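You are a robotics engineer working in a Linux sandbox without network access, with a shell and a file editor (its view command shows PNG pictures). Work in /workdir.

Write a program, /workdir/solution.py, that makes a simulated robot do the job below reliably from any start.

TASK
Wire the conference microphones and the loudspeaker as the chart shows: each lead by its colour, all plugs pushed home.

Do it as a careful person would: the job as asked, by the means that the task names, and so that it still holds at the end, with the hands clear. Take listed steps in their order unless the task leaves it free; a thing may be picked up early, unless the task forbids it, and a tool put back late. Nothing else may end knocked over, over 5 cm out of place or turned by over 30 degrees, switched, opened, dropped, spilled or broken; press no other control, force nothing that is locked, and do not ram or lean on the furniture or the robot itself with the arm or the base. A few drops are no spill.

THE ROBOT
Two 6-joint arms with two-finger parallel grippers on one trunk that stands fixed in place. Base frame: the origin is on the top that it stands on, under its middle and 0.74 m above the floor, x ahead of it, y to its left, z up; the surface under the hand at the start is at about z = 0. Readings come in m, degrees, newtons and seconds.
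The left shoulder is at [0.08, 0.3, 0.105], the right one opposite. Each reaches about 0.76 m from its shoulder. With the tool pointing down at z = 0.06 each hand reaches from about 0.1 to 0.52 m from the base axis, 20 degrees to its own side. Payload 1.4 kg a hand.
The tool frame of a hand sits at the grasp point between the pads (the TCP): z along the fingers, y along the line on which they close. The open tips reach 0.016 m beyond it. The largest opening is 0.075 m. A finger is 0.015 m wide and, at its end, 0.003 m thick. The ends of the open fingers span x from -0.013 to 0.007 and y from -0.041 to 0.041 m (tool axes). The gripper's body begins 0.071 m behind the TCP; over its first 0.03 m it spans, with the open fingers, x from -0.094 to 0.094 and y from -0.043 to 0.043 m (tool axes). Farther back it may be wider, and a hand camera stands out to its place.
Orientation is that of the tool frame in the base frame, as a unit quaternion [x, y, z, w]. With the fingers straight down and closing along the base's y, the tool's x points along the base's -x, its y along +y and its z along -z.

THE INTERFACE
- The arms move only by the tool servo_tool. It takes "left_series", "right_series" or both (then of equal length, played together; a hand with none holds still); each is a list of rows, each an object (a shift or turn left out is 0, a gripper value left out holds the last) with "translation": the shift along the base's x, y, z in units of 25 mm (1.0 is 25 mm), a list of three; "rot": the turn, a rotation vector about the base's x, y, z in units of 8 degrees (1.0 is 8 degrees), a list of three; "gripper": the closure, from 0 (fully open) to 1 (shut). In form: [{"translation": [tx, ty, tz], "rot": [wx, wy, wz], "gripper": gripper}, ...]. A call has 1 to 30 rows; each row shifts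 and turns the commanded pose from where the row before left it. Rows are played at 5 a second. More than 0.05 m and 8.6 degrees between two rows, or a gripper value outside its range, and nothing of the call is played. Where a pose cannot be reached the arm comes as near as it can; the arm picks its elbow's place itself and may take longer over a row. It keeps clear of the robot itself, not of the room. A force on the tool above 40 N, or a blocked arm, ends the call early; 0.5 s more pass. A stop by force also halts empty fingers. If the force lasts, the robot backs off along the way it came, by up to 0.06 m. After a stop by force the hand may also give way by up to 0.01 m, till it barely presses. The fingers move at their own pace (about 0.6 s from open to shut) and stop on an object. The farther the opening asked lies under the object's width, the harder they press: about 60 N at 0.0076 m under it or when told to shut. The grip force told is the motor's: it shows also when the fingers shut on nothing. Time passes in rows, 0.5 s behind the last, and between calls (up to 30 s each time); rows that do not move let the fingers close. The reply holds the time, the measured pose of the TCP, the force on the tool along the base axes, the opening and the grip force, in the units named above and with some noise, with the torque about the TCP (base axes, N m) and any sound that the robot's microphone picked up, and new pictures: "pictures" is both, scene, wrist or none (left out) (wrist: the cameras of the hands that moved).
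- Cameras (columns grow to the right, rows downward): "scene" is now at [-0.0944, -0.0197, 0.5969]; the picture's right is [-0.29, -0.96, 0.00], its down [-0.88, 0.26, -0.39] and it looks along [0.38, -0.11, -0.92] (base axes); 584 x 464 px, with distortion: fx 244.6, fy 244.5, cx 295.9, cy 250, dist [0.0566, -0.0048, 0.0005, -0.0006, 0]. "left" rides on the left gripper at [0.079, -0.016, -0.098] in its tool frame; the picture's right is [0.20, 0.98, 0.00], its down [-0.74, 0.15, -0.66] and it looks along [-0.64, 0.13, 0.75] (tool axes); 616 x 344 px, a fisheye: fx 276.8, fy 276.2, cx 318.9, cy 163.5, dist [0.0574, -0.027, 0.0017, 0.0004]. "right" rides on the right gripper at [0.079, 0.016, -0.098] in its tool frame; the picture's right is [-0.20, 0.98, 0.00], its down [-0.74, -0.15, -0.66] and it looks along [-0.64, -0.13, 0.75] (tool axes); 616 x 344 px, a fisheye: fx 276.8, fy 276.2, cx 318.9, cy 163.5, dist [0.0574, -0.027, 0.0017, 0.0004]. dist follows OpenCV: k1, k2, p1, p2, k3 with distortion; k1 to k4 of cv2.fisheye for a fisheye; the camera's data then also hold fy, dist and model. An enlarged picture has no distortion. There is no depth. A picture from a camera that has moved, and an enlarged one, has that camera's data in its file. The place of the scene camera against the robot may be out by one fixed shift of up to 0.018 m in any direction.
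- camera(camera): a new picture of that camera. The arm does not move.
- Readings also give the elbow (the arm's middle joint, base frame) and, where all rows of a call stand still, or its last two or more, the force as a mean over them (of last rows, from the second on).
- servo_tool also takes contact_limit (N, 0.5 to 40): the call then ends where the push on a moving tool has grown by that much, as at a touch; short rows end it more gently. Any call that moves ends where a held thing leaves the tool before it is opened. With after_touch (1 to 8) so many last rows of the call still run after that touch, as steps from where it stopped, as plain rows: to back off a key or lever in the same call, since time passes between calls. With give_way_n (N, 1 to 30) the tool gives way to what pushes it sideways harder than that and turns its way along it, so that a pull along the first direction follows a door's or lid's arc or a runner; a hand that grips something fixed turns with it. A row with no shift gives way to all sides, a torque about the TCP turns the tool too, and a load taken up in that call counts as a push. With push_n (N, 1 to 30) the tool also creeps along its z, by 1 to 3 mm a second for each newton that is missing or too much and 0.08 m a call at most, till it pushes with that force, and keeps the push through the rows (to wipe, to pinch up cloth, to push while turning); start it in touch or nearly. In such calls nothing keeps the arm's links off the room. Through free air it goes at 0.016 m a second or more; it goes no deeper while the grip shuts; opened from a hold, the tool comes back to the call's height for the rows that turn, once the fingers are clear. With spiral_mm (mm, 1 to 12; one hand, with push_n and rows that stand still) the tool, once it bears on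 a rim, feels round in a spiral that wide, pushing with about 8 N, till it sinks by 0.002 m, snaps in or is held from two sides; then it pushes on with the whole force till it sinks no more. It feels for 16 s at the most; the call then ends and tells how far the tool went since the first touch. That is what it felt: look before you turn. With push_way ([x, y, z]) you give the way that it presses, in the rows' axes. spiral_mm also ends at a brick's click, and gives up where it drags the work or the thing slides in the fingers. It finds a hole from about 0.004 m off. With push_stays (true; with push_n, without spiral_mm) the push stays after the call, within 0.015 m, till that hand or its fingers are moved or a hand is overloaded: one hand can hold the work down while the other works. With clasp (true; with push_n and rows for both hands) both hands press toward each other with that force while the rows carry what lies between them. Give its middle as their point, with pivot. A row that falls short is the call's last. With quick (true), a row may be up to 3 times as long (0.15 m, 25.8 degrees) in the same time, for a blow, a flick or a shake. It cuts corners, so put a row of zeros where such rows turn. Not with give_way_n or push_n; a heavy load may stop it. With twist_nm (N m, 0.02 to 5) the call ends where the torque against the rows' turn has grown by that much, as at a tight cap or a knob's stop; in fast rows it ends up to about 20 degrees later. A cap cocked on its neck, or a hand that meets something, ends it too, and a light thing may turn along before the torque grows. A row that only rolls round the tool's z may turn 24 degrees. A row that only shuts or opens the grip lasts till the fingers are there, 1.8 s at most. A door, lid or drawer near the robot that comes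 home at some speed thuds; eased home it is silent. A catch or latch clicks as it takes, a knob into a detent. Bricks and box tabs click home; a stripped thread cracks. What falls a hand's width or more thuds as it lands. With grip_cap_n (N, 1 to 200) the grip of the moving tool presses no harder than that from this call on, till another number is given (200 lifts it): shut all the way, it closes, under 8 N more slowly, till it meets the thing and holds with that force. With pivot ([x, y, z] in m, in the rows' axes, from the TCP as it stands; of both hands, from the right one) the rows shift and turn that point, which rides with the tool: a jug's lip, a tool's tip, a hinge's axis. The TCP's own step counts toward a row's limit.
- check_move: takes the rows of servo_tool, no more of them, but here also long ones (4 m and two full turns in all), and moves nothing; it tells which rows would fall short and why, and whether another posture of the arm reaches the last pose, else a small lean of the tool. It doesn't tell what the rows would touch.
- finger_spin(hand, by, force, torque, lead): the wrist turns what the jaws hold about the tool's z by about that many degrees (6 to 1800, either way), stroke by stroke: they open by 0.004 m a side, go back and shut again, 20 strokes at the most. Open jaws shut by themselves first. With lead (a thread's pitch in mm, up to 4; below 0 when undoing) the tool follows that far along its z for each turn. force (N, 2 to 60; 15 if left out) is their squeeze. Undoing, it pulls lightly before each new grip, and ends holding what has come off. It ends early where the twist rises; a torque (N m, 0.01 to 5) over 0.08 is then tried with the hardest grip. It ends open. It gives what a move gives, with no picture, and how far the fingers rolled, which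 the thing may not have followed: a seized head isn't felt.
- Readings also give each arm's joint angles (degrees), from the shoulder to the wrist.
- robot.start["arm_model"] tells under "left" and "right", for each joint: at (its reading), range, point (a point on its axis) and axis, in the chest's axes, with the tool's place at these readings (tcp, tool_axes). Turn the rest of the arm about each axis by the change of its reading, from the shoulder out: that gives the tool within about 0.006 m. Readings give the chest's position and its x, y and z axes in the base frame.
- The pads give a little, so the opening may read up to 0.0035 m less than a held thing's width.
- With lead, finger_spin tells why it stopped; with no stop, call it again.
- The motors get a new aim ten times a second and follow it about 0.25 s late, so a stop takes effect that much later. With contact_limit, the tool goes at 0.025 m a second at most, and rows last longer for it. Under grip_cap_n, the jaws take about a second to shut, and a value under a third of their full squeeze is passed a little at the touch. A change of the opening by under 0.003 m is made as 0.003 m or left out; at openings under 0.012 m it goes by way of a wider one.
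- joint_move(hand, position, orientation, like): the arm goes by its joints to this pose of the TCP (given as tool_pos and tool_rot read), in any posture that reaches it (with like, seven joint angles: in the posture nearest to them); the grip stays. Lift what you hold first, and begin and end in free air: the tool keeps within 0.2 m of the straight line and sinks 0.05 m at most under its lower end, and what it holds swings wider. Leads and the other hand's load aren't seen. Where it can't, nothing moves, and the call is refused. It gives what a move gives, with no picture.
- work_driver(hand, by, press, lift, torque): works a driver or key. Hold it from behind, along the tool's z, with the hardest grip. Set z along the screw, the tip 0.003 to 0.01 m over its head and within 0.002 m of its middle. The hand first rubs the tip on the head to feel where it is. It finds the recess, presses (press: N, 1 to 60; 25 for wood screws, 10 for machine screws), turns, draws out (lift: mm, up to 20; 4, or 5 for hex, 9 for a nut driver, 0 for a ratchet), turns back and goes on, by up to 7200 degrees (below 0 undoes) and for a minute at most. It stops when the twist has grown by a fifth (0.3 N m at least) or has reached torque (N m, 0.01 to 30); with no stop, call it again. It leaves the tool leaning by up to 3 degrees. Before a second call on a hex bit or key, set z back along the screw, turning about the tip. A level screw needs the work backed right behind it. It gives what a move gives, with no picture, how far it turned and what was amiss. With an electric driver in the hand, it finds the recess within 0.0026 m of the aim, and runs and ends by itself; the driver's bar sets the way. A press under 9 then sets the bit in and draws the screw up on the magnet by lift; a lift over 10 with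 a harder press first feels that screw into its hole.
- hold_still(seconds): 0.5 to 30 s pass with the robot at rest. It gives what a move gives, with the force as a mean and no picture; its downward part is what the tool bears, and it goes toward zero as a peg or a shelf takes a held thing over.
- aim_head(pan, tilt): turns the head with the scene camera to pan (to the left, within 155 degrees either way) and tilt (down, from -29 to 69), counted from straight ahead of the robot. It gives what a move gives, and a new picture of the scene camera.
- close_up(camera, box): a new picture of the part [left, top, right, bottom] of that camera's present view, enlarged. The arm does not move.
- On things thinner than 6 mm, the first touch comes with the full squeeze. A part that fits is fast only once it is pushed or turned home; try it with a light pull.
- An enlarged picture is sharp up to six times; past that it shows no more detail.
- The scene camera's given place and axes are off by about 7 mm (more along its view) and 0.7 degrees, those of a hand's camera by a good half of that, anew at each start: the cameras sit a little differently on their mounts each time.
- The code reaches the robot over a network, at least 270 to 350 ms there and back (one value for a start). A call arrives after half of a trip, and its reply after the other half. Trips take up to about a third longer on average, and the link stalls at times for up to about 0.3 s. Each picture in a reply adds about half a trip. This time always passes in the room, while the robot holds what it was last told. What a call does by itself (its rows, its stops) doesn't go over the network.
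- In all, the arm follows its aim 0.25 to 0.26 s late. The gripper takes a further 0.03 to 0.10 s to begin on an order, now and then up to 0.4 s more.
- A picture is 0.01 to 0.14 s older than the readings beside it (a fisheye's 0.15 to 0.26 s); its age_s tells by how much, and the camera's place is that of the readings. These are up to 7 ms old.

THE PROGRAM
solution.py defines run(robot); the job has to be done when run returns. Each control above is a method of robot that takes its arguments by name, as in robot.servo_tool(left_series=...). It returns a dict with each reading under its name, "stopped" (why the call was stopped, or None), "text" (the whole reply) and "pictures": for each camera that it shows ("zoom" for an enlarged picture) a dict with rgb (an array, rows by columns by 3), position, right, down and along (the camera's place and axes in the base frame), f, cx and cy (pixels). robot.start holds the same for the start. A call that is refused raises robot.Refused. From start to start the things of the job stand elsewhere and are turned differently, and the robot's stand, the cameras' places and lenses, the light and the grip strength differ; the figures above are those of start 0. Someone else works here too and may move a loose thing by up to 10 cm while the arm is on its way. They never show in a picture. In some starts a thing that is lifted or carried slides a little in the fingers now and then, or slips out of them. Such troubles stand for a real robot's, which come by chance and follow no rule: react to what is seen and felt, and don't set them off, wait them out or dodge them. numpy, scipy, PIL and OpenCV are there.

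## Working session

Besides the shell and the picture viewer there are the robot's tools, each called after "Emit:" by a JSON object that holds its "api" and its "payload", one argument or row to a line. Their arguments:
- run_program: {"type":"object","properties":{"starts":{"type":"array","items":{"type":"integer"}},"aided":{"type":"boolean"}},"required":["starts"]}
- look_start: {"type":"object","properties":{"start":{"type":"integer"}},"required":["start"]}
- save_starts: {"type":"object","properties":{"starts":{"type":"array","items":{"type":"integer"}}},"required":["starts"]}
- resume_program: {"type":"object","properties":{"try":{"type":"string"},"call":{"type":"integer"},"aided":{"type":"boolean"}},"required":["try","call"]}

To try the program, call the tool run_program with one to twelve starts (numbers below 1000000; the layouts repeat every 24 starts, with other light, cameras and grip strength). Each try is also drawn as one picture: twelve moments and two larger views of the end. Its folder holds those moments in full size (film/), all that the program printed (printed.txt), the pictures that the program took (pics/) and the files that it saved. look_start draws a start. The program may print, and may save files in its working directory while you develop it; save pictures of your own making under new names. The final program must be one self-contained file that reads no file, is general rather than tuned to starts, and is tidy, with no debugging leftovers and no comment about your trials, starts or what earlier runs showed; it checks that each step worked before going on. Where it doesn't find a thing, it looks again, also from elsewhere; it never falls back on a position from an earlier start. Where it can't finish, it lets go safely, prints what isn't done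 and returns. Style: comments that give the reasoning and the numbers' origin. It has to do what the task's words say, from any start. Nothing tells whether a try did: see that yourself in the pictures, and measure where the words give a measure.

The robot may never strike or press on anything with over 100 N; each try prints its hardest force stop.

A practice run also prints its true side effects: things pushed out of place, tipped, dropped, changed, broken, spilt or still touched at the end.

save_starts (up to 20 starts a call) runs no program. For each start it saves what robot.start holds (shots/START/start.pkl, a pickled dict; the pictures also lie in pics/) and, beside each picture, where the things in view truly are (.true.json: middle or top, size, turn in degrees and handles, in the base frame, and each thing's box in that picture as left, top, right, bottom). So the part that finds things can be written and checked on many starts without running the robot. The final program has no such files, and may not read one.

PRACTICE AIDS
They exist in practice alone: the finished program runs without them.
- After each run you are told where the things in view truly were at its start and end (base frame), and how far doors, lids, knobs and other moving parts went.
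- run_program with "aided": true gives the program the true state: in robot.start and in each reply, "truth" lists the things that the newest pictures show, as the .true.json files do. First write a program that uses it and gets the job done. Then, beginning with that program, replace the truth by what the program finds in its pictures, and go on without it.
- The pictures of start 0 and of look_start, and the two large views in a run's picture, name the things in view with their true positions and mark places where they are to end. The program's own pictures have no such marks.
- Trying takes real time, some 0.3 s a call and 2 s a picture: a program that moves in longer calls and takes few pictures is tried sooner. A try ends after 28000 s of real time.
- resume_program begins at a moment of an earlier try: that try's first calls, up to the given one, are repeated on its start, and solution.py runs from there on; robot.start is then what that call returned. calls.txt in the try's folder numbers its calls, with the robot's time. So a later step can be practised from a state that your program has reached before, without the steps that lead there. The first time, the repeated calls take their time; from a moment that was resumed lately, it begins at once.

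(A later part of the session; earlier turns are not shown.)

```bash
cd /workdir && cat src/30_view.py src/40_fit.py
```

```text
# ------------------------------------------------------------------------------------------------
# Pictures
# ------------------------------------------------------------------------------------------------

class View:
    """A picture with its camera's pose (x right, y down, z ahead), corrected by `fix`."""

    def __init__(self, picture, fix=np.eye(4)):
        self.rgb = np.asarray(picture["rgb"], np.float32)
        self.focus = picture["f"]
        self.centre = np.array([picture["cx"], picture["cy"]])
        self.size = np.array(self.rgb.shape[1::-1])
        self.bulge = np.ravel(picture.get("dist", (0, 0)))[:2]
        pose = shift(*picture["position"])
        pose[:3, :3] = np.column_stack([picture[axis] for axis in ("right", "down", "along")])
        self.pose = fix @ pose
        self.eye = self.pose[:3, 3]
        self.from_base = inverse(self.pose)

    def pixels(self, points):
        local = place(self.from_base, points)
        flat = local[..., :2] / np.maximum(local[..., 2:], 0.01)
        square = np.minimum((flat ** 2).sum(-1, keepdims=True), 4)
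        return self.centre + self.focus * flat * np.polyval([*self.bulge[::-1], 1], square)

    def rays(self, pixels):
        flat = (np.asarray(pixels) - self.centre) / self.focus
        rays = np.concatenate([flat, np.ones_like(flat[..., :1])], -1) @ self.pose[:3, :3].T
        return rays / length(rays)[..., None]

    def at_height(self, pixels, height):
        rays = self.rays(pixels)
        return self.eye + rays * (height - self.eye[Z]) / np.minimum(rays[..., 2:], -0.01)

    def scale(self, point):
        """Pixels to the metre at a point."""
        return self.focus / max(place(self.from_base, point)[Z], 0.01)

    def shows(self, pixels, border=2):
        return ((pixels >= border) & (pixels < self.size - border)).all(-1)


def sample(image, pixels):
    """An image's values at any array of pixel positions."""
    grid = np.asarray(pixels, np.float32).reshape(len(pixels), -1, 2)
    values = cv2.remap(image, grid, None, cv2.INTER_LINEAR, borderMode=cv2.BORDER_REPLICATE)
    return values.reshape(pixels.shape[:-1] + image.shape[2:])


def head_view(rig, point, radius, fix=np.eye(4)):
    """An enlarged picture of the head camera that shows `radius` metres round a point."""
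    wide = View(rig.cameras["scene"], fix)
    half = np.clip(radius * wide.scale(point), 20, 0.45 * wide.size[Y])
    middle = np.clip(wide.pixels(point), half, wide.size - half)
    box = np.r_[middle - half, middle + half].tolist()
    return View(rig.call("close_up", camera="scene", box=box)["pictures"]["zoom"], fix)


def hand_view(rig, hand, spread, rise=0.0):
    """An enlarged picture of a hand's camera, reaching `spread` radians to each side.

    The fingertips are about in its middle; `rise` shifts it toward where they point.
    """
    wide = View(rig.cameras[hand])
    half = min(spread * wide.focus, wide.size[Y] / 2 - 2)
    middle = np.clip(wide.centre - [0, rise * wide.focus], half, wide.size - half)
    box = np.r_[middle - half, middle + half].tolist()
    picture = rig.call("close_up", camera=hand, box=box)["pictures"]["zoom"]
    return View(picture, rig.tool(hand) @ rig.mount[hand] @ inverse(View(picture).pose))


FINGERTIP = np.array([[4.5, 1.7, 16.0]]) * MM  # the point of a finger that its camera sees foremost


def fingertip_pixels(view, backdrop):
    """The two fingertips, as what has come dark into the view since `backdrop`; right one first."""
    ratio = cv2.GaussianBlur((view.rgb.sum(2) + 9) / (backdrop.rgb.sum(2) + 9), (0, 0), 1.0)
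    ratio /= np.median(ratio[:len(ratio) // 4])  # no finger comes here: it shows the exposure
    labels, _ = ndimage.label(ndimage.binary_opening(ratio < 0.75, iterations=2))
    sizes = np.bincount(labels.ravel())[1:]
    tips = []
    for label in np.argsort(-sizes)[:2] + 1:
        rows, columns = np.nonzero(labels == label)
        width = np.sum(rows == rows.min() + 30)  # some 2.5 mm down, a tip is 2 to 3 mm wide
        if len(rows) > 5000 and rows.min() > 0 and 12 < width < 60:
            tips.append((columns[rows < rows.min() + 8].mean(), rows.min()))
    return np.array(sorted(tips, reverse=True)) if len(tips) == 2 else None


def fit_mount(sightings):
    """The hand camera's error that explains where the fingertips were seen at some openings."""
    def misfit(vector):
        unfix = inverse(from_vector(vector))
        pixels = [view.pixels(place(tool @ unfix, np.vstack(fingers(FINGERTIP, opening)))) - tips
                  for view, tool, opening, tips in sightings]
        # The robot's description puts the error at some 4 mm and 0.4 degrees.
        return np.r_[np.ravel(pixels), vector[:3] / (4 * MM), vector[3:] / (0.4 * DEG)]

    result = least_squares(misfit, np.zeros(6), x_scale=MM)
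    return from_vector(result.x) if np.abs(result.fun).max() < 5 else None
# ------------------------------------------------------------------------------------------------
# Finding a known shape's pose by laying its outline on the edges in a picture
# ------------------------------------------------------------------------------------------------

@dataclass
class Fit:
    pose: np.ndarray
    support: float  # the share of the visible outline that lies on a fitting edge


def hidden(view, points, solids):
    """Which points lie behind one of some convex solids, each given by its corners."""
    result = np.zeros(len(points), bool)
    for corners in solids:
        faces = ConvexHull(corners).equations
        at_eye = faces[:, :3] @ view.eye + faces[:, 3]
        change = (points - view.eye) @ faces[:, :3].T
        crossing = -at_eye / np.where(change == 0, 1e-12, change)
        enters = np.where(change < 0, crossing, 0).max(1)
        leaves = np.where(change >= 0, crossing, 1).min(1)
        result |= enters < leaves
    return result


def within(pixels, corners):
    """Which pixels lie inside a convex polygon."""
    across = (np.roll(corners, -1, axis=0) - corners)[:, ::-1] * [1, -1]
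    sides = pixels @ across.T - (corners * across).sum(1)
    return (sides >= 0).all(1) | (sides <= 0).all(1)


def along_loop(view, pose, loop, spacing=0.8 * MM):
    """Evenly spaced points round a convex loop, and their outward directions in the picture."""
    loop = np.vstack([loop, loop[:1]])
    pixels = view.pixels(place(pose, loop))
    sides = np.diff(pixels, axis=0)
    ends = np.r_[0, np.cumsum(length(sides))]
    marks = np.arange(0.1, ends[-1], max(spacing * view.scale(pose[:3, 3]), 1.5))
    side = np.searchsorted(ends, marks) - 1
    normals = sides[side, ::-1] * [1, -1] / length(sides[side])[:, None]
    normals *= np.sign(((pixels[side] - pixels.mean(0)) * normals).sum())
    return np.column_stack([np.interp(marks, ends, column) for column in loop.T]), normals


def find_edges(view, shape, pixels, normals, painted, reach, side):
    """The best edge across each outline point, up to `reach` pixels off, and its worth (0 to 1).

    Where a shape is `painted`, its `contrast` rates whether the colours `side` pixels to each side
    suit it.  Bare metal mirrors the room, so there any edge will do.  So does paint that is seen at
    a glancing angle, which is why an edge of the wrong colours still counts for something.
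    """
    steps = np.arange(-reach - side - 1, reach + side + 2)
    across = pixels[:, None] + steps[:, None] * normals[:, None]
    along = normals[:, None, ::-1] * [1, -1]
    colours = np.mean([sample(view.rgb, across + k * along) for k in (-1.5, 0, 1.5)], 0)
    # The root gives edges in the shade their due; on that scale, grain has slopes under 1.5.
    slope = length(ndimage.gaussian_filter1d(20 * np.sqrt(colours + 5), 1.0, axis=1, order=1))
    colours = ndimage.gaussian_filter1d(colours, 0.8, axis=1)
    suits = shape.contrast(colours[:, :-2 * side], colours[:, 2 * side:])
    worth = np.where(painted[:, None], 0.3 + 0.7 * suits, 1)
    steps, slope = steps[side:-side], slope[:, side:-side]
    peaks = slope >= ndimage.maximum_filter1d(slope, 3, axis=1)
    merit = peaks * np.sqrt(slope) * worth * (1 - 0.4 * (steps / reach) ** 2)
    best, each = merit[:, 1:-1].argmax(1) + 1, np.arange(len(pixels))
    before, at, after = (slope[each, best + k] for k in (-1, 0, 1))
    fraction = np.clip((after - before) / np.maximum(4 * at - 2 * before - 2 * after, 0.1), -1, 1)
    return (pixels + (steps[best] + fraction)[:, None] * normals,
            (worth * peaks)[each, best] * ramp(at, 1.5, 4))


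def fit_outline(view, shape, guess, doubt, reach, covers=(), expected=None, axes=np.eye(4)):
    """Move a shape from `guess` until its outline lies on edges, sought up to `reach` metres off.

    `doubt` says how far (three shifts in mm and three turns in degrees, along `axes`) the pose may
    be from what is `expected`; it settles what the picture leaves open.  `covers` are solids that
    may hide parts of the outline.
    """
    expected = guess if expected is None else expected
    leeway = np.kron(np.eye(2), axes[:3, :3].T @ expected[:3, :3])
    leeway /= (np.array(doubt) * np.repeat([MM, DEG], 3))[:, None]
    prior = leeway.T @ leeway
    vector = to_vector(inverse(expected) @ guess)
    scale = view.scale(guess[:3, 3])
    close = max(1.0, 0.15 * MM * scale)  # in pixels: how well the shapes are known
    side = max(3, int(MM * scale))  # clear of an edge's blur and of its rounded rim
    for span in np.geomspace(max(reach * scale, 3 * close), 3 * close, 6):
        pose = expected @ from_vector(vector)
        points, normals, painted = shape.outline(view, pose)
        pixels = view.pixels(place(pose, points))
        seen = view.shows(pixels) & ~hidden(view, place(pose, points), covers)
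        if np.sum(seen & painted) < 20:
            return Fit(guess, 0.0)
        points, normals, painted = points[seen], normals[seen], painted[seen]
        edges, worth = find_edges(view, shape, pixels[seen], normals, painted, int(span), side)
        worth[~painted] *= worth[painted].mean()  # metal alone does not tell whose plug it is

        def misses(trial):
            pixels = view.pixels(place(expected @ from_vector(trial), points))
            return ((pixels - edges) * normals).sum(1)

        for _ in range(3):  # Gauss-Newton, with stray edges weighed down
            miss = misses(vector)
            slopes = np.column_stack([misses(vector + step) - miss for step in 1e-5 * np.eye(6)])
            slopes /= 1e-5
            scatter = span / 3
            weights = worth / (scatter ** 2 + miss ** 2) * (np.abs(miss) < span)
            vector = vector - np.linalg.solve((slopes.T * weights) @ slopes + prior,
                                              (slopes.T * weights) @ miss + prior @ vector)
    on_edge = worth / (1 + (misses(vector) / (1.5 * close)) ** 2)
    return Fit(expected @ from_vector(vector), np.average(on_edge, weights=1 + painted))


def locate(view, shape, guesses, doubt, reach, covers=(), axes=np.eye(4)):
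    """The best fit of a shape that is turned like one of the guesses and within `reach` of it.

    Each guess's outline is slid over the picture; the few places where the colours on its two
    sides suit best are then fitted.
    """
    step = 1.5 * MM
    scale = view.scale(guesses[0][:3, 3])
    soft = cv2.GaussianBlur(view.rgb, (0, 0), 0.3 * step * scale)
    steps = np.arange(-round(reach / step), round(reach / step) + 1) * step
    slides = grid(steps, steps, 0)
    starts = []
    for guess in guesses:
        points, normals, painted = shape.outline(view, guess)
        points, normals = points[painted][::2], normals[painted][::2]
        pixels = view.pixels(place(guess, points)) + scale * slides[..., None, :2]
        inside, outside = (sample(soft, pixels + way * step * scale * normals) for way in (-1, 1))
        merit = (shape.contrast(inside, outside) * view.shows(pixels)).mean(-1)
        peaks = (merit == ndimage.maximum_filter(merit, 5)) & (merit > 0.1)
        starts += [(value, guess, slide) for value, slide in zip(merit[peaks], slides[peaks])]
    fits = [fit_outline(view, shape, shift(*view.pose[:3, :3] @ slide) @ guess, doubt, 2 * step,
                        covers, guess, axes)
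            for _, guess, slide in sorted(starts, key=lambda start: -start[0])[:5]]
    return max(fits, key=lambda fit: fit.support, default=Fit(guesses[0], 0.0))


# ------------------------------------------------------------------------------------------------
# The plugs.  A plug's frame sits in the middle of its body: x toward the nose, y across its wide
# face.  The sizes (mm) were measured in enlarged pictures and with the gripper.
# ------------------------------------------------------------------------------------------------

def block(back, front, width, height, rounding=0.0):
    """The corners of a box with rounded edges, in metres."""
    half = np.array([front - back, width, height]) / 2
    bulge = np.array([v for v in itertools.product(range(3), repeat=3) if 2 in v], float)
    corner = np.unique(half - rounding + rounding * bulge / length(bulge)[:, None], axis=0)
    signs = np.array(list(itertools.product((-1, 1), repeat=3)))
    return ((signs[:, None] * corner).reshape(-1, 3) + [(front + back) / 2, 0, 0]) * MM


def turned_part(*rings):
    """The corners of a round part, from its (x, radius) pairs, in metres."""
    angles = np.linspace(0, 2 * np.pi, 24, endpoint=False)
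    return np.array([(x, r * np.cos(a), r * np.sin(a)) for x, r in rings for a in angles]) * MM


def tint(rgb, colour):
    """How strongly a pixel has a colour, whatever the light's strength: about 1 on a lead.

    The grey room comes to 0.25 under the strongest colour casts, and a plug's face that is seen
    at a glancing angle fades to 0.5.
    """
    r, g, b = np.moveaxis(rgb / (rgb.sum(-1, keepdims=True) + 15), -1, 0)
    if colour == "red":
        return (r - g) / 0.48
    if colour == "blue":
        return (b - r) / 0.4
    if colour == "yellow":
        return (np.minimum(r, g) - b) / 0.33
    return 1 - ramp(np.ptp([r, g, b], axis=0), 0.12, 0.2)


PLUG_FACE, PLUG_TAIL, PLUG_RADIUS = 14.5 * MM, -24.4 * MM, 7.5 * MM  # the same on all plugs


class Plug:
    """The shape of a lead's plugs: a round jack on the white lead, flat ones on the others."""

    def __init__(self, colour, jaws=()):
        self.colour = colour
        self.jaws = jaws  # the fingers that hold it, as solids in its frame
        self.is_round = colour == "white"
        if self.is_round:
            self.body = turned_part((-14.5, 6.0), (-12.5, 7.5), (14.5, 7.5))
            self.nose = turned_part((14.5, 3.1), (42.2, 3.1), (43.7, 1.6))
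        else:
            self.body = block(-14.5, 14.5, 17, 15, 2.15)
            self.nose = np.vstack([block(14.5, 25.3, 11.75, 8), block(25.3, 27.5, 11.15, 3.6)])
        self.boot = turned_part((-24.4, 3.2), (-14.5, 5.0))
        self.tip = self.nose[:, X].max()

    def outline(self, view, pose):
        """Points on the outlines of body, boot and nose, their normals, and which are painted."""
        parts = [self.body, self.boot, self.nose]
        hulls = [cv2.convexHull(np.float32(view.pixels(place(pose, part))), returnPoints=False)
                 for part in parts]
        loops = [part[hull[:, 0]] for part, hull in zip(parts, hulls)]
        nose_on = place(inverse(pose), view.eye)[X] > PLUG_FACE
        pieces = []
        for part, loop in zip(parts, loops):
            points, normals = along_loop(view, pose, loop)
            outside = view.pixels(place(pose, points)) + 2 * normals
            free = points[:, X] > PLUG_TAIL + 0.1 * MM  # the cable goes on from there
            free &= ~hidden(view, place(pose, points), [place(pose, jaw) for jaw in self.jaws])
            for other, other_loop in zip(parts, loops):
                # Where two parts overlap, only the step between metal and paint shows.
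                if other is not part and (part if nose_on else other) is not self.nose:
                    free &= ~within(outside, view.pixels(place(pose, other_loop)))
            pieces.append((points[free], normals[free], np.full(free.sum(), part is not self.nose)))
        return tuple(np.concatenate(piece) for piece in zip(*pieces))

    def contrast(self, inside, outside):
        own, beyond = tint(inside, self.colour), tint(outside, self.colour)
        if not self.is_round:
            return ramp(own, 0.25, 0.5) * (1 - ramp(beyond / np.maximum(own, 0.25), 0.35, 0.75))
        # White is told by being lighter than its background, though its shaded side may be darker.
        step = np.log((inside.sum(-1) + 9) / (outside.sum(-1) + 9))
        return own * np.max([1 - beyond, ramp(step, 0, 0.25), 0.5 * ramp(-step, 0, 0.15)], 0)


def lead_mask(view, colour, scale):
    """The pixels that have a lead's colour; `scale` is the view's pixels to the metre."""
    rgb = cv2.GaussianBlur(view.rgb, (0, 0), 1.0)
    mask = tint(rgb, colour) > 0.5
    if colour == "white":  # a white lead is some 1.5 times as light as the table round it
        light = rgb.mean(-1).astype(np.uint8)
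        mask &= light > 1.2 * cv2.medianBlur(light, min(int(0.04 * scale), 120) * 2 + 1)
    return mask


def plug_spots(view, colour, scale):
    """The pixels at the middles of patches of a lead's colour that are too thick for its cable."""
    mask = ndimage.binary_closing(lead_mask(view, colour, scale),  # bridges glints on the edges
                                  iterations=int(1.5 * MM * scale) + 1)
    depth = ndimage.distance_transform_edt(mask)
    labels, count = ndimage.label(depth > 4 * MM * scale)
    spots = [ndimage.center_of_mass(depth ** 2, labels, label)[::-1]
             for label in range(1, count + 1) if np.sum(labels == label) < (0.04 * scale) ** 2]
    return np.reshape(spots, (-1, 2))


def fit_loose_plug(view, plug, middle):
    """The pose of a plug that lies at a point, whichever way it is turned."""
    yaws = turn(Z, np.arange(0, 360, 15) * DEG)
    return locate(view, plug, shift(*middle) @ yaws, (20, 20, 1, 3, 3, 15), 4 * MM)
```

```bash
cd /workdir && cat src/50_units.py src/60_bench.py
```

```text
# ------------------------------------------------------------------------------------------------
# The units.  A unit's frame sits on its top, in the middle of its row of sockets: x toward its
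# back, y to the left.  The sizes were measured in enlarged pictures.
# ------------------------------------------------------------------------------------------------

UNIT_HEIGHT, UNIT_FRONT, UNIT_BACK = 42 * MM, -36.4 * MM, 93.6 * MM


def rounded_loop(depth, width, rounding):
    """A level rectangle with round corners; sizes in mm, points in metres."""
    angles = np.add.outer(np.arange(4) * 90, np.linspace(0.01, 89.99, 5)).ravel() * DEG
    circle = np.column_stack([np.cos(angles), np.sin(angles), 0 * angles])
    return (np.sign(circle) * (np.array([depth, width, 0]) / 2 - rounding) + rounding * circle) * MM


PLATE = rounded_loop(26, 28, 3)  # the light grey plate round each socket
FLAT_HOLE, ROUND_HOLE = rounded_loop(12.5, 8.8, 0.1), rounded_loop(7.2, 7.2, 3.59)
LABEL = place(shift(UNIT_FRONT, 0, -21.1 * MM) @ turn(Y, 90 * DEG), rounded_loop(24, 92, 2.5))


@dataclass
class Unit:
    name: str
    width: float
    sockets: dict  # name -> (y, whether it is round), from left to right
    pose: np.ndarray = None

    def socket(self, name):
        return self.pose @ shift(y=self.sockets[name][0])

    def outline(self, view, pose):
        """The edges of what is light on the dark casing: the label, and the plates' two rims."""
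        loops = [(LABEL, 1, 2 * MM)]
        for y, is_round in self.sockets.values():
            hole = ROUND_HOLE if is_round else FLAT_HOLE
            loops += [(PLATE + [0, y, 0], 1, 0.8 * MM), (hole + [0, y, 0], -1, 0.8 * MM)]
        pieces = []
        for loop, outward, spacing in loops:
            points, normals = along_loop(view, pose, loop, spacing)
            pieces.append((points, outward * normals, np.full(len(points), True)))
        return tuple(np.concatenate(piece) for piece in zip(*pieces))

    @staticmethod
    def contrast(inside, outside):
        darker = ramp(np.log((inside.max(-1) + 3) / (outside.max(-1) + 3)), 0.05, 0.4)
        return darker * tint(outside, "white")


def make_units():
    in_and_out = {"IN": (34 * MM, False), "OUT": (-34 * MM, False)}
    units = [Unit("SPEAKER", 0.11, {"IN": (0.0, True)}),
             Unit("CONTROL", 0.17, {"SPEAKER": (56 * MM, True), "RECORD": (0.0, True),
                                    "MICS": (-56 * MM, False)})]
    units += [Unit(name, 0.12, in_and_out) for name in ("CHAIR", "GUEST", "CLERK")]
    return {unit.name: unit for unit in units}


def label_names(rgb, grey):
    """The units that a label's colour may stand for; `grey` is something grey in the same light.

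    The limits are half of what the orange, the green and the purple label measure.
    """
    r, g, b = np.log((rgb + 3) / (grey + 3))
    greenness = g - (r + b) / 2
    if r - b > 0.6:
        return ["CHAIR"]
    if abs(greenness) > 0.1:
        return ["GUEST" if greenness > 0 else "CLERK"]
    return ["SPEAKER", "CONTROL"]


def plate_likeness(view, frame, xs, ys):
    """For a millimetre grid on a level: how much lighter than hole and surround a plate would be."""
    pixels = view.pixels(place(frame, grid(xs, ys, 0)))
    light = np.log(cv2.GaussianBlur(sample(view.rgb, pixels).sum(-1), (0, 0), 0.8) + 9)

    def ring(radius):
        angles = np.linspace(0, 2 * np.pi, 16, endpoint=False)
        steps = np.rint(radius * np.column_stack([np.cos(angles), np.sin(angles)])).astype(int)
        return np.sort([np.roll(light, step, (0, 1)) for step in steps], 0)

    # The ranks allow for a cable across the plate and for the lettering in front of it.
    likeness = ring(10.5)[3:9].mean(0) - np.maximum(ring(2)[4:].mean(0), ring(21)[9])
    return likeness * view.shows(pixels, 10), light


def find_plates(view, middle, radius):
    """The poses of the free socket plates round a point, each up to quarter turns."""
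    steps = np.arange(-radius, radius, MM)
    frame = shift(middle[X], middle[Y], UNIT_HEIGHT)
    likeness, light = plate_likeness(view, frame, steps, steps)
    labels, count = ndimage.label(likeness > 0.3)
    yaws = np.arange(0, 90, 2) * DEG
    corners = place(turn(Z, yaws), grid([-12, -10, 10, 12], [-12, -10, 10, 12], 0).reshape(-1, 3))
    plates = []
    for spot in ndimage.center_of_mass(likeness, labels, range(1, count + 1)):
        lit = sample(light, (corners[..., :2] + spot)[..., ::-1]).mean(1)
        yaw = np.angle(np.sum(lit * np.exp(4j * yaws))) / 4
        plates.append(frame @ shift(*(np.array(spot) * MM - radius)) @ turn(Z, yaw))
    return plates


def colour_at(view, pose, points):
    return np.median(sample(view.rgb, view.pixels(place(pose, points.reshape(-1, 3)))), 0)


def sight_units(view, middle, radius, units):
    """(unit, fit) for whatever looks like a unit with a free socket near a point.

    Each plate is tried as each socket of each unit.  A try is right where the unit's other plates
    and its label are then found in their places.
    """
    label = grid(UNIT_FRONT, np.linspace(-41, 41, 21) * MM, np.array([-31, -30, -12, -11]) * MM)
    sightings = []
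    for plate in find_plates(view, middle, radius):
        grey, dark = colour_at(view, plate, 0.7 * PLATE), colour_at(view, plate, 1.3 * PLATE)
        for unit, quarter in itertools.product(units, range(4)):
            for y, _ in unit.sockets.values():
                pose = plate @ turn(Z, quarter * 90 * DEG) @ shift(y=-y)
                corners = grid([UNIT_FRONT, 0.02], [-unit.width / 2, unit.width / 2], [-0.03, 0])
                if (place(inverse(pose), view.eye)[X] > -0.15  # its front would be turned away
                        or not view.shows(view.pixels(place(pose, corners))).all()):
                    continue
                colour = colour_at(view, pose, label)
                if colour.max() > 1.1 * dark.max() and unit.name in label_names(colour, grey):
                    fit = fit_outline(view, unit, pose, (30, 30, 30, 0.01, 0.01, 8), 4 * MM)
                    if fit.support > 0.4:
                        sightings.append((unit, fit))
    return sightings


def best_sightings(sightings):
    """Name -> fit.  Of two that claim one spot, that which explains more plates is right."""
    chosen = {}
    for unit, fit in sorted(sightings, key=lambda s: -s[1].support ** 2 * len(s[0].sockets)):
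        if unit.name not in chosen and all(gap(fit.pose, other.pose)[0] > 0.095
                                           for other in chosen.values()):
            chosen[unit.name] = fit
    return chosen
# ------------------------------------------------------------------------------------------------
# What stands on the table, and ways for the arms between it
# ------------------------------------------------------------------------------------------------

# In a unit's frame: a microphone's gooseneck with its head, as balls, and the loudspeaker's tower.
GOOSENECK = np.array([(77, 0, z, 7) for z in range(5, 120, 16)]
                     + [(72, 0, 135, 7), (66, 0, 152, 7), (56, 0, 178, 16)]) * MM
TOWER = np.array([(32, -52, 0), (92, 52, 110)]) * MM
MAST = np.array([(-0.15, -0.04, 0), (0.01, 0.04, 0.7)])  # carries the head; in the base frame


def box(pose, corners):
    """The middle and the half sizes of a box between two corners."""
    low, high = np.asarray(corners)
    return pose @ shift(*(low + high) / 2), (high - low) / 2


class Bench:
    """The things that the arms have to keep clear of."""

    def __init__(self):
        self.units = make_units()
        self.head_fix = np.eye(4)  # the head camera's error, as far as it is known
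        self.plugged = {}  # (unit, socket) -> colour

    def socket(self, key):
        return self.units[key[0]].socket(key[1])

    def row(self):
        """A frame on the table under the middle of the row of sockets, x toward the chart."""
        spots = np.array([unit.pose[:3, 3] for unit in self.units.values()])
        along = np.linalg.svd(spots - spots.mean(0))[2][0]
        along *= np.sign(along @ sum(unit.pose[:3, Y] for unit in self.units.values()))
        return shift(*spots.mean(0)[:2]) @ turn(Z, np.arctan2(-along[X], along[Y]))

    def correct(self, error):
        """Shift all that the head camera has shown, and will show."""
        self.head_fix = shift(*error) @ self.head_fix
        for unit in self.units.values():
            unit.pose = shift(*error) @ unit.pose

    def casings(self):
        return [box(unit.pose, [(UNIT_FRONT, -unit.width / 2, -UNIT_HEIGHT),
                                (UNIT_BACK, unit.width / 2, 0)]) for unit in self.units.values()]

    def boxes(self):
        # The chart leans back by 30 degrees from just behind the units; the wall is behind it.
        chart = box(self.row() @ shift(x=0.115) @ turn(Y, 30 * DEG),
                    [(0, -0.24, 0), (0.1, 0.25, 0.32)])
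        wall = box(self.row(), [(0.30, -2, 0), (1, 2, 2)])
        return self.casings() + [box(self.units["SPEAKER"].pose, TOWER), chart, wall,
                                 box(np.eye(4), MAST)]

    def balls(self):
        """The goosenecks, and the plugs that are in, with the upright part of their cables."""
        stub = np.array([(0, 0, z, 11) for z in (12, 30, 48)]) * MM
        groups = [(unit.pose, GOOSENECK) for unit in self.units.values() if "OUT" in unit.sockets]
        groups += [(self.socket(key), stub) for key in self.plugged]
        return (np.vstack([place(pose, balls[:, :3]) for pose, balls in groups]),
                np.concatenate([balls[:, 3] for _, balls in groups]))

    def clearance(self, balls, table=True):
        """The narrowest gap between an arm's balls and the table with all that stands on it."""
        centres, radii = balls
        gaps = table * [centres[..., Z]] + [box_distance(centres, *each) for each in self.boxes()]
        return np.minimum((np.min(gaps, 0) - radii).min(-1), ball_clearance(balls, self.balls()))


def rest_joints(hand, yaw=0.0, out=0.22, height=0.33, pitch=50 * DEG):
    """An arm folded up over its base: above all on the table, and out of the head camera's way."""
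    return joints_for(hand, shift(*ARM_BASE[hand][:2]) @ turn(Z, yaw) @ shift(out, 0, height)
                      @ turn(Y, np.pi - pitch))


def plan_route(hand, start, goal, room, pace):
    """A path of joint angles along which `room` (joint angles -> metres to spare) stays ample.

    It is the shortest way through some random postures between the two ends and the folded arm;
    a leg is only checked once a shortest way would use it.
    """
    ends = np.array([start, goal])
    end_points, end_room = tool_pose(hand, ends)[:, :3, 3], room(ends)
    random = np.random.default_rng(0)
    for wanted, count in ((0.03, 120), (0.02, 200), (0.008, 300)):
        def free(q):  # near an end that has little room, less will have to do
            away = length(tool_pose(hand, q)[:, None, :3, 3] - end_points)
            return room(q) > np.minimum((end_room - 4 * MM + 0.1 * away).min(1), wanted)

        mix = random.dirichlet([0.6, 0.6, 0.35], count)
        nodes = mix @ [start, goal, rest_joints(hand)]
        nodes[:, 0] = mix[:, :2] @ ends[:, 0] / mix[:, :2].sum(1)
        nodes += random.normal(size=nodes.shape) * random.uniform(0, 20 * DEG, (count, 1))
        nodes = np.vstack([ends, nodes[free(nodes) & (joint_room(nodes) > 2 * DEG)]])
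        weighted = nodes * [0.4, 0.4, 0.35, 0.25, 0.2, 0.08]  # each joint's lever, in metres
        legs = length(weighted[:, None] - weighted) + 0.01
        for _ in range(count):
            before = dijkstra(legs, indices=1, return_predecessors=True)[1]
            if before[0] < 0:
                break
            path, node = [], 0
            while node != 1:
                a, b = nodes[node], nodes[before[node]]
                if not free(joint_line(hand, a, b, 0.012, 3 * DEG)).all():
                    legs[node, before[node]] = legs[before[node], node] = 0
                    break
                path.append(joint_line(hand, a, b, pace))
                node = before[node]
            else:
                return np.vstack(path)
    raise Setback(f"there is no free way for the {hand} arm")
```

```bash
cd /workdir && cat src/70_plan.py src/80_sight.py
```

```text
# ------------------------------------------------------------------------------------------------
# Choosing grips and places.  Many choices are drawn up, each gets a cost, and the cheapest is taken.
# ------------------------------------------------------------------------------------------------

STAND_OFF = 0.06  # from where a hand first looks: well over the 0.025 m that the arms may be off
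LOOK_OPENING, NEAR_OPENING = 0.06, 0.034
BETWEEN_ARMS = np.array([0.25, 0.0])  # where both hands reach best
LEASH = 0.22  # a cable is 0.325 m long; 0.03 m at each end runs straight on, the rest is slack
TAIL = np.array([PLUG_TAIL - 0.03, 0, 0])  # where that straight end stops
TURNED_OVER = turn(X, np.array([0, np.pi]))  # a plug is the same either way up
# A plug that is home, in its socket's frame: nose down, its y toward the front.
SEATED = shift(z=PLUG_FACE) @ turn(Y, 90 * DEG) @ turn(X, -90 * DEG)
# Plans stay this far inside the joints' ranges, to leave room for steering by sight.  A straight
# elbow and a wrist swayed by a right angle steer badly, so they get more.
SPARE_LOW, SPARE_HIGH = np.array([[6, 6, 22, 7, 14, 8], [6, 6, 6, 7, 14, 8]]) * DEG


def grasp(lean, along, depth):
    """The tool's pose in a plug's frame, the jaws closing along the plug's y.

    At a `lean` of 0 the fingers come straight down on the lying plug, the camera over its cable;
    at 90 degrees they come from behind, at -90 from the front.  The point `along` the plug's axis
    lies `depth` behind the middle of the fingertips.
    """
    return shift(x=along) @ turn(Y, np.pi - lean) @ shift(z=depth - FINGERTIP[0, Z])


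def plugging_grasp(pitch):
    """By the wide faces, so that the hand leans toward the front by `pitch` when the plug is in."""
    return turn(X, 90 * DEG) @ grasp(90 * DEG + pitch, 0, 6 * MM)


def choices(*values):
    """All combinations of some values, as one array for each."""
    return np.array(list(itertools.product(*values)), float).T


def cheapest(costs, failure):
    if not np.isfinite(costs).any():
        raise Setback(failure)
    return costs.argmin()


def improve(costs_of, middle, spread):
    """The cheapest row of numbers and its cost, sought at random and then round the best ones."""
    random = np.random.default_rng(0)
    samples = random.normal(middle, spread, (2500, len(middle)))
    costs = costs_of(samples, np.inf)
    for share in np.geomspace(0.4, 0.1, 5 * np.isfinite(costs).any()):
        best = np.argsort(costs)[:min(np.isfinite(costs).sum(), 12)]
        near = random.normal(random.choice(samples[best], 250), share * spread)
        samples = np.vstack([samples[best], near])
        costs = np.r_[costs[best], costs_of(near, costs[best].max())]
    return costs.min(), samples[costs.argmin()]


def posture_cost(hand, tools):
    q = joints_for(hand, tools)
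    spare = np.minimum(q - JOINT_LOW - SPARE_LOW, JOINT_HIGH - SPARE_HIGH - q).min(-1)
    return np.where(spare > 0, 1 - ramp(spare, 0, 12 * DEG), np.inf)


def swollen(balls, points):
    """Balls that allow for a hand whose place at some point is known, but its turn only to 3°."""
    centres, radii = balls
    return centres, radii + 3 * DEG * length(centres - points[..., None, :])


def stand_cost(bench, hand, tools, opening, by_sight=False):
    """How awkward tool poses are; infinite where out of reach or too near to something.

    A hand that is steered `by_sight` of what stands on the table may come much nearer to it.
    """
    costs = posture_cost(hand, tools)
    fine = np.isfinite(costs)
    balls = arm_balls(hand, joints_for(hand, tools[fine]), opening)
    if by_sight:
        balls = swollen(balls, place(tools[fine], [0, 0, FINGERTIP[0, Z]]))
    room = bench.clearance(balls, table=not by_sight) - (0 if by_sight else 0.012)
    room[(balls[0][..., Z] < balls[1]).any(-1)] = -1
    costs[fine] += np.where(room > 0, 2 * (1 - ramp(room, 0, 0.02)), np.inf)
    return costs


def approach_cost(bench, hand, tools, opening, by_sight=False):
    """The cost of standing at tool poses and of coming to them along the fingers."""
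    return (stand_cost(bench, hand, tools, opening, by_sight)
            + stand_cost(bench, hand, tools @ shift(z=-STAND_OFF), LOOK_OPENING))


def pick_costs(bench, hand, pose, leans, alongs, opening=NEAR_OPENING):
    """Grasps on a lying plug at some leans and places along it, their leans, and their costs."""
    quarter, tilt, lean, along = choices(range(4), (0, -12, 12, -24, 24), leans, alongs)
    grasps = turn(X, (90 * quarter + tilt) * DEG) @ grasp(lean * DEG, along, 3 * MM)
    return grasps, lean, approach_cost(bench, hand, pose @ grasps, opening, True) + abs(tilt) / 10


def plan_pick(bench, hand, pose, alongs=(-2 * MM,), opening=NEAR_OPENING):
    """The cost and the grasp for picking a plug up from above.

    Leans up to 40 degrees leave the nose free.  Those round 180 are the same with the hand turned
    about, its camera over the nose, for plugs that point toward the arm.
    """
    grasps, lean, costs = pick_costs(bench, hand, pose,
                                     [*range(-10, 41, 10), *range(160, 221, 10)], alongs, opening)
    costs += np.minimum(np.abs(lean - 20), np.abs(lean - 170) + 40) / 30
    best = cheapest(costs, f"the {hand} hand cannot get at the plug")
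    return costs[best], grasps[best]


def plan_direct_pick(bench, hand, pose):
    """The same for a round plug that is to go in as it was picked up.

    The hand is then as flat as the table lets it be: the fingers' slanting edges need 47 degrees.
    """
    grasps, _, costs = pick_costs(bench, hand, pose, [90 + 52], [0])
    best = cheapest(costs, f"the {hand} hand cannot get behind the plug")
    return costs[best], grasps[best]


def plugging_costs(bench, hand, plug, key, grasps):
    """The ways round that a plug may sit in a socket, and their costs (rows) for some grasps."""
    seats = SEATED @ turn(X, np.arange(0, 360, 10 if plug.is_round else 180) * DEG)
    local = seats[:, None] @ grasps
    aside = np.abs(np.arctan2(local[..., Y, Z], local[..., X, Z])).ravel()
    tools = bench.socket(key) @ local.reshape(-1, 4, 4)
    above = shift(z=plug.tip - PLUG_FACE + 0.01) @ tools
    costs = (approach_cost(bench, hand, above, 2 * PLUG_RADIUS, True) + posture_cost(hand, tools)
             + np.where(aside < 55 * DEG, aside / (20 * DEG), np.inf))  # it steers by the label
    return seats, costs.reshape(len(seats), -1)


def plan_seat(bench, hand, plug, key, grasp):
    """The cost of plugging in with a grasp, and the plug's pose then in the socket's frame."""
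    seats, costs = plugging_costs(bench, hand, plug, key, grasp)
    return costs.min(), seats[cheapest(costs, f"the {hand} hand cannot get at {' '.join(key)}")]


def plan_plugging(bench, hand, plug, key):
    """The cost and the best grasp for plugging into a socket.

    The more the hand leans, the further it is from the goosenecks and the loudspeaker's tower, but
    the flatter is its camera's view of the socket.
    """
    pitches = np.arange(33, 52, 3)
    grasps = plugging_grasp(pitches * DEG)
    costs = plugging_costs(bench, hand, plug, key, grasps)[1].min(0) + pitches / 10
    best = cheapest(costs, f"the {hand} hand cannot get at {' '.join(key)}")
    return costs[best], grasps[best]


def nose_grasp(plug, quarter, slant):
    """The helper's grasp: on the nose's narrow or wide sides, in line with it or at a slant."""
    # The fingertips are 9 mm wide; their nearer corner stays this far from the plug's body.
    margin = 9 * MM if plug.is_round else 4.5 * MM
    along = PLUG_FACE + margin + 4.5 * MM * np.sin(slant)
    return turn(X, quarter * 90 * DEG) @ grasp(slant - 90 * DEG, along, 3 * MM * np.sin(slant))


def hands_clear(grasp_a, grasps_b):
    """Whether two hands on one plug keep clear of each other, either of them open."""
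    def bulk(grasps, opening):
        centres, radii = hand_balls(opening)
        return swollen((place(grasps, centres), radii), np.zeros(3))

    return np.all([ball_clearance(bulk(grasp_a, a), bulk(grasps_b, b)) > -2 * MM
                   for a, b in ((0.016, NEAR_OPENING), (NEAR_OPENING, 0.008))], 0)


@dataclass
class Meeting:
    cost: float
    pose: np.ndarray = None  # of the plug
    grasps: dict = None  # by hand


def plan_meeting(bench, worker, hold, vice, other_end, anchored):
    """Where the worker, with the grasp `hold`, and the helper, with `vice`, can share a plug.

    The plug stays about level with the worker above it: the cable then hangs down out of the way.
    Little height and nearness to the lead's `other_end` disturb the lead least; if that end is
    `anchored` in a socket, the cable's length is a hard limit.
    """
    helper = OTHER[worker]
    vices = (TURNED_OVER @ vice)[hands_clear(hold, TURNED_OVER @ vice)]
    if not len(vices):
        return Meeting(np.inf)
    wrist_up = np.arctan2(-hold[Y, Z], -hold[Z, Z])

    def meetings(samples):
        side, x, y, z, yaw, dip, roll = samples.T
        # Halfway between straight across and straight at the helper's base suits both arms.
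        yaw = yaw + np.arctan2(ARM_BASE[helper][Y] - y, (ARM_BASE[helper][X] - x) / 2)
        poses = shift(x, y, z) @ turn(Z, yaw) @ turn(Y, dip) @ turn(X, wrist_up + roll)
        return poses, {helper: vices[-np.int_(side > 0)], worker: hold}

    def costs_of(samples, limit):
        poses, grasps = meetings(samples)
        tools = {hand: poses @ each for hand, each in grasps.items()}
        stretch = length(place(poses, TAIL) - other_end)
        costs = (length(samples[:, 5:]) / (30 * DEG) + np.abs(poses[:, Z, 3] - 0.12) / 0.04
                 + np.maximum(stretch - 0.14, 0) / 0.05
                 + np.where(anchored & (stretch > LEASH), np.inf, 0))
        for hand in tools:  # reach first, as clearances take long to work out
            fine = costs < limit
            costs[fine] += np.where(posture_cost(hand, tools[hand][fine]) < 1, 0, np.inf)
        for hand in tools:
            fine = costs < limit
            costs[fine] += approach_cost(bench, hand, tools[hand][fine], NEAR_OPENING)
        return costs

    cost, best = improve(costs_of, np.r_[0, BETWEEN_ARMS, 0.15, 0, 0, 0],
                         np.r_[1, 0.08, 0.1, 0.03, 25 * DEG, 20 * DEG, 20 * DEG])
    return Meeting(cost, *meetings(best))


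def plan_hand_over(bench, worker, plug, hold, final, other_end, anchored):
    """The two meetings by which the worker changes from the grasp `hold` to the `final` one."""
    plans = []
    for slant in (0, 30, 60):
        for quarter in (0, 1):
            vice = nose_grasp(plug, quarter, slant * DEG)
            both = [plan_meeting(bench, worker, each, vice, other_end, anchored)
                    for each in (hold, final)]
            plans.append((both[0].cost + both[1].cost + slant / 30 + quarter, both))
            if plans[-1][0] < 3:  # low, level and roomy: nothing would be much better
                return plans[-1]
    return plans[cheapest(np.array([cost for cost, _ in plans]), "the hands cannot meet")]


def plan_lay_down(bench, hand, held, load, wish, anchor):
    """The tool pose that lays a held plug down near the pose `wish`, on the free table."""
    count, random = 3000, np.random.default_rng(0)
    spots = wish[:3, 3] + random.normal(0, 0.05, (count, 3))
    tools = (shift(*spots.T) @ turn(Z, random.uniform(-np.pi, np.pi, count))
             @ turn(Y, np.pi - random.uniform(-38, 40, count) * DEG))
    tools[:, Z, 3] -= (place(tools, load[:, :3])[..., Z] - load[:, 3]).min(1) - 3 * MM
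    poses = tools @ held
    costs = (length((spots - wish[:3, 3])[:, :2]) / 0.03 + 4 * np.abs(poses[:, Z, X])
             + np.abs(wrap(heading(poses) - heading(wish))))
    if anchor is not None:
        costs[length(place(poses, TAIL) - anchor) > LEASH] = np.inf
    costs += approach_cost(bench, hand, shift(z=0.03) @ tools, NEAR_OPENING)
    return tools[cheapest(costs, "there is no place to lay the plug down")]
# ------------------------------------------------------------------------------------------------
# What the head camera finds on the table
# ------------------------------------------------------------------------------------------------

TILE = 0.22  # the radius of a view in which a plug is still some 30 pixels wide
TILES = grid((0.46, 0.22, 0.7), (0, -0.28, 0.28, -0.56, 0.56), 0.02).reshape(-1, 3)


class Lookout:
    def __init__(self, rig, bench):
        self.rig, self.bench = rig, bench
        self.pan = None

    def view(self, middle, radius):
        """Turns the head only for what lies far to a side, where the lens is least true."""
        pan = 30 * round(np.arctan2(middle[Y], middle[X] + 0.3) / (75 * DEG))
        if pan != self.pan:
            self.rig.call("aim_head", pan=pan, tilt=50)
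            self.pan = pan
        return head_view(self.rig, middle, radius, self.bench.head_fix)

    def find_units(self):
        """Search the table for all units.  Their known height shows the camera's error in that."""
        units, sightings = self.bench.units, []
        for middle in TILES:
            view = self.view(middle, TILE)
            sightings += sight_units(view, middle, 0.3, units.values())
            fits = best_sightings(sightings)
            if sum(fit.support > 0.75 for fit in fits.values()) == len(units):
                break
        if len(fits) < len(units):
            raise Setback(f"not in sight: {', '.join(set(units) - set(fits))}")
        height = np.median([fit.pose[Z, 3] for fit in fits.values()])
        for name, fit in fits.items():
            units[name].pose = at_level(view, fit.pose, height)
        self.bench.correct(UP * (UNIT_HEIGHT - height))

    def loose_plugs(self, plug, near, count):
        """The poses of up to `count` plugs that lie about, sought first `near` a point."""
        fits = []
        for middle in [near, *TILES[np.argsort(length(TILES - near))[:6]]]:
            view = self.view(middle, TILE)
            for pixel in plug_spots(view, plug.colour, view.scale(middle)):
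                fits += [fit_loose_plug(view, plug, spot) for spot in self.resting(view, pixel)]
            found = []
            for fit in sorted(fits, key=lambda fit: -fit.support):
                if fit.support > 0.58 and all(gap(fit.pose, pose)[0] > 0.02 for pose in found):
                    found.append(fit.pose)
            if len(found) >= count:
                break
        return found[:count]

    def resting(self, view, pixel):
        """Where a plug that is seen at a pixel may lie: on the table, or on top of a unit."""
        bench = self.bench
        low, high = (view.at_height(pixel, level + PLUG_RADIUS) for level in (0, UNIT_HEIGHT))
        on_unit = min(box_distance(high, *each) for each in bench.casings()) < 0.012
        for spot in [low, high] if on_unit else [low]:
            sight = np.linspace(spot, (spot + view.eye) / 2, 100)
            if (min(box_distance(sight, *each).min() for each in bench.boxes()) > -6 * MM
                    and all(gap(shift(*spot), bench.socket(key) @ SEATED)[0] > 0.03
                            for key in bench.plugged)):
                yield spot


def at_level(view, pose, height):
    """A pose, slid along the line of sight to a height."""
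    middle = pose[:3, 3]
    return shift(*view.at_height(view.pixels(middle), height) - middle) @ pose
```

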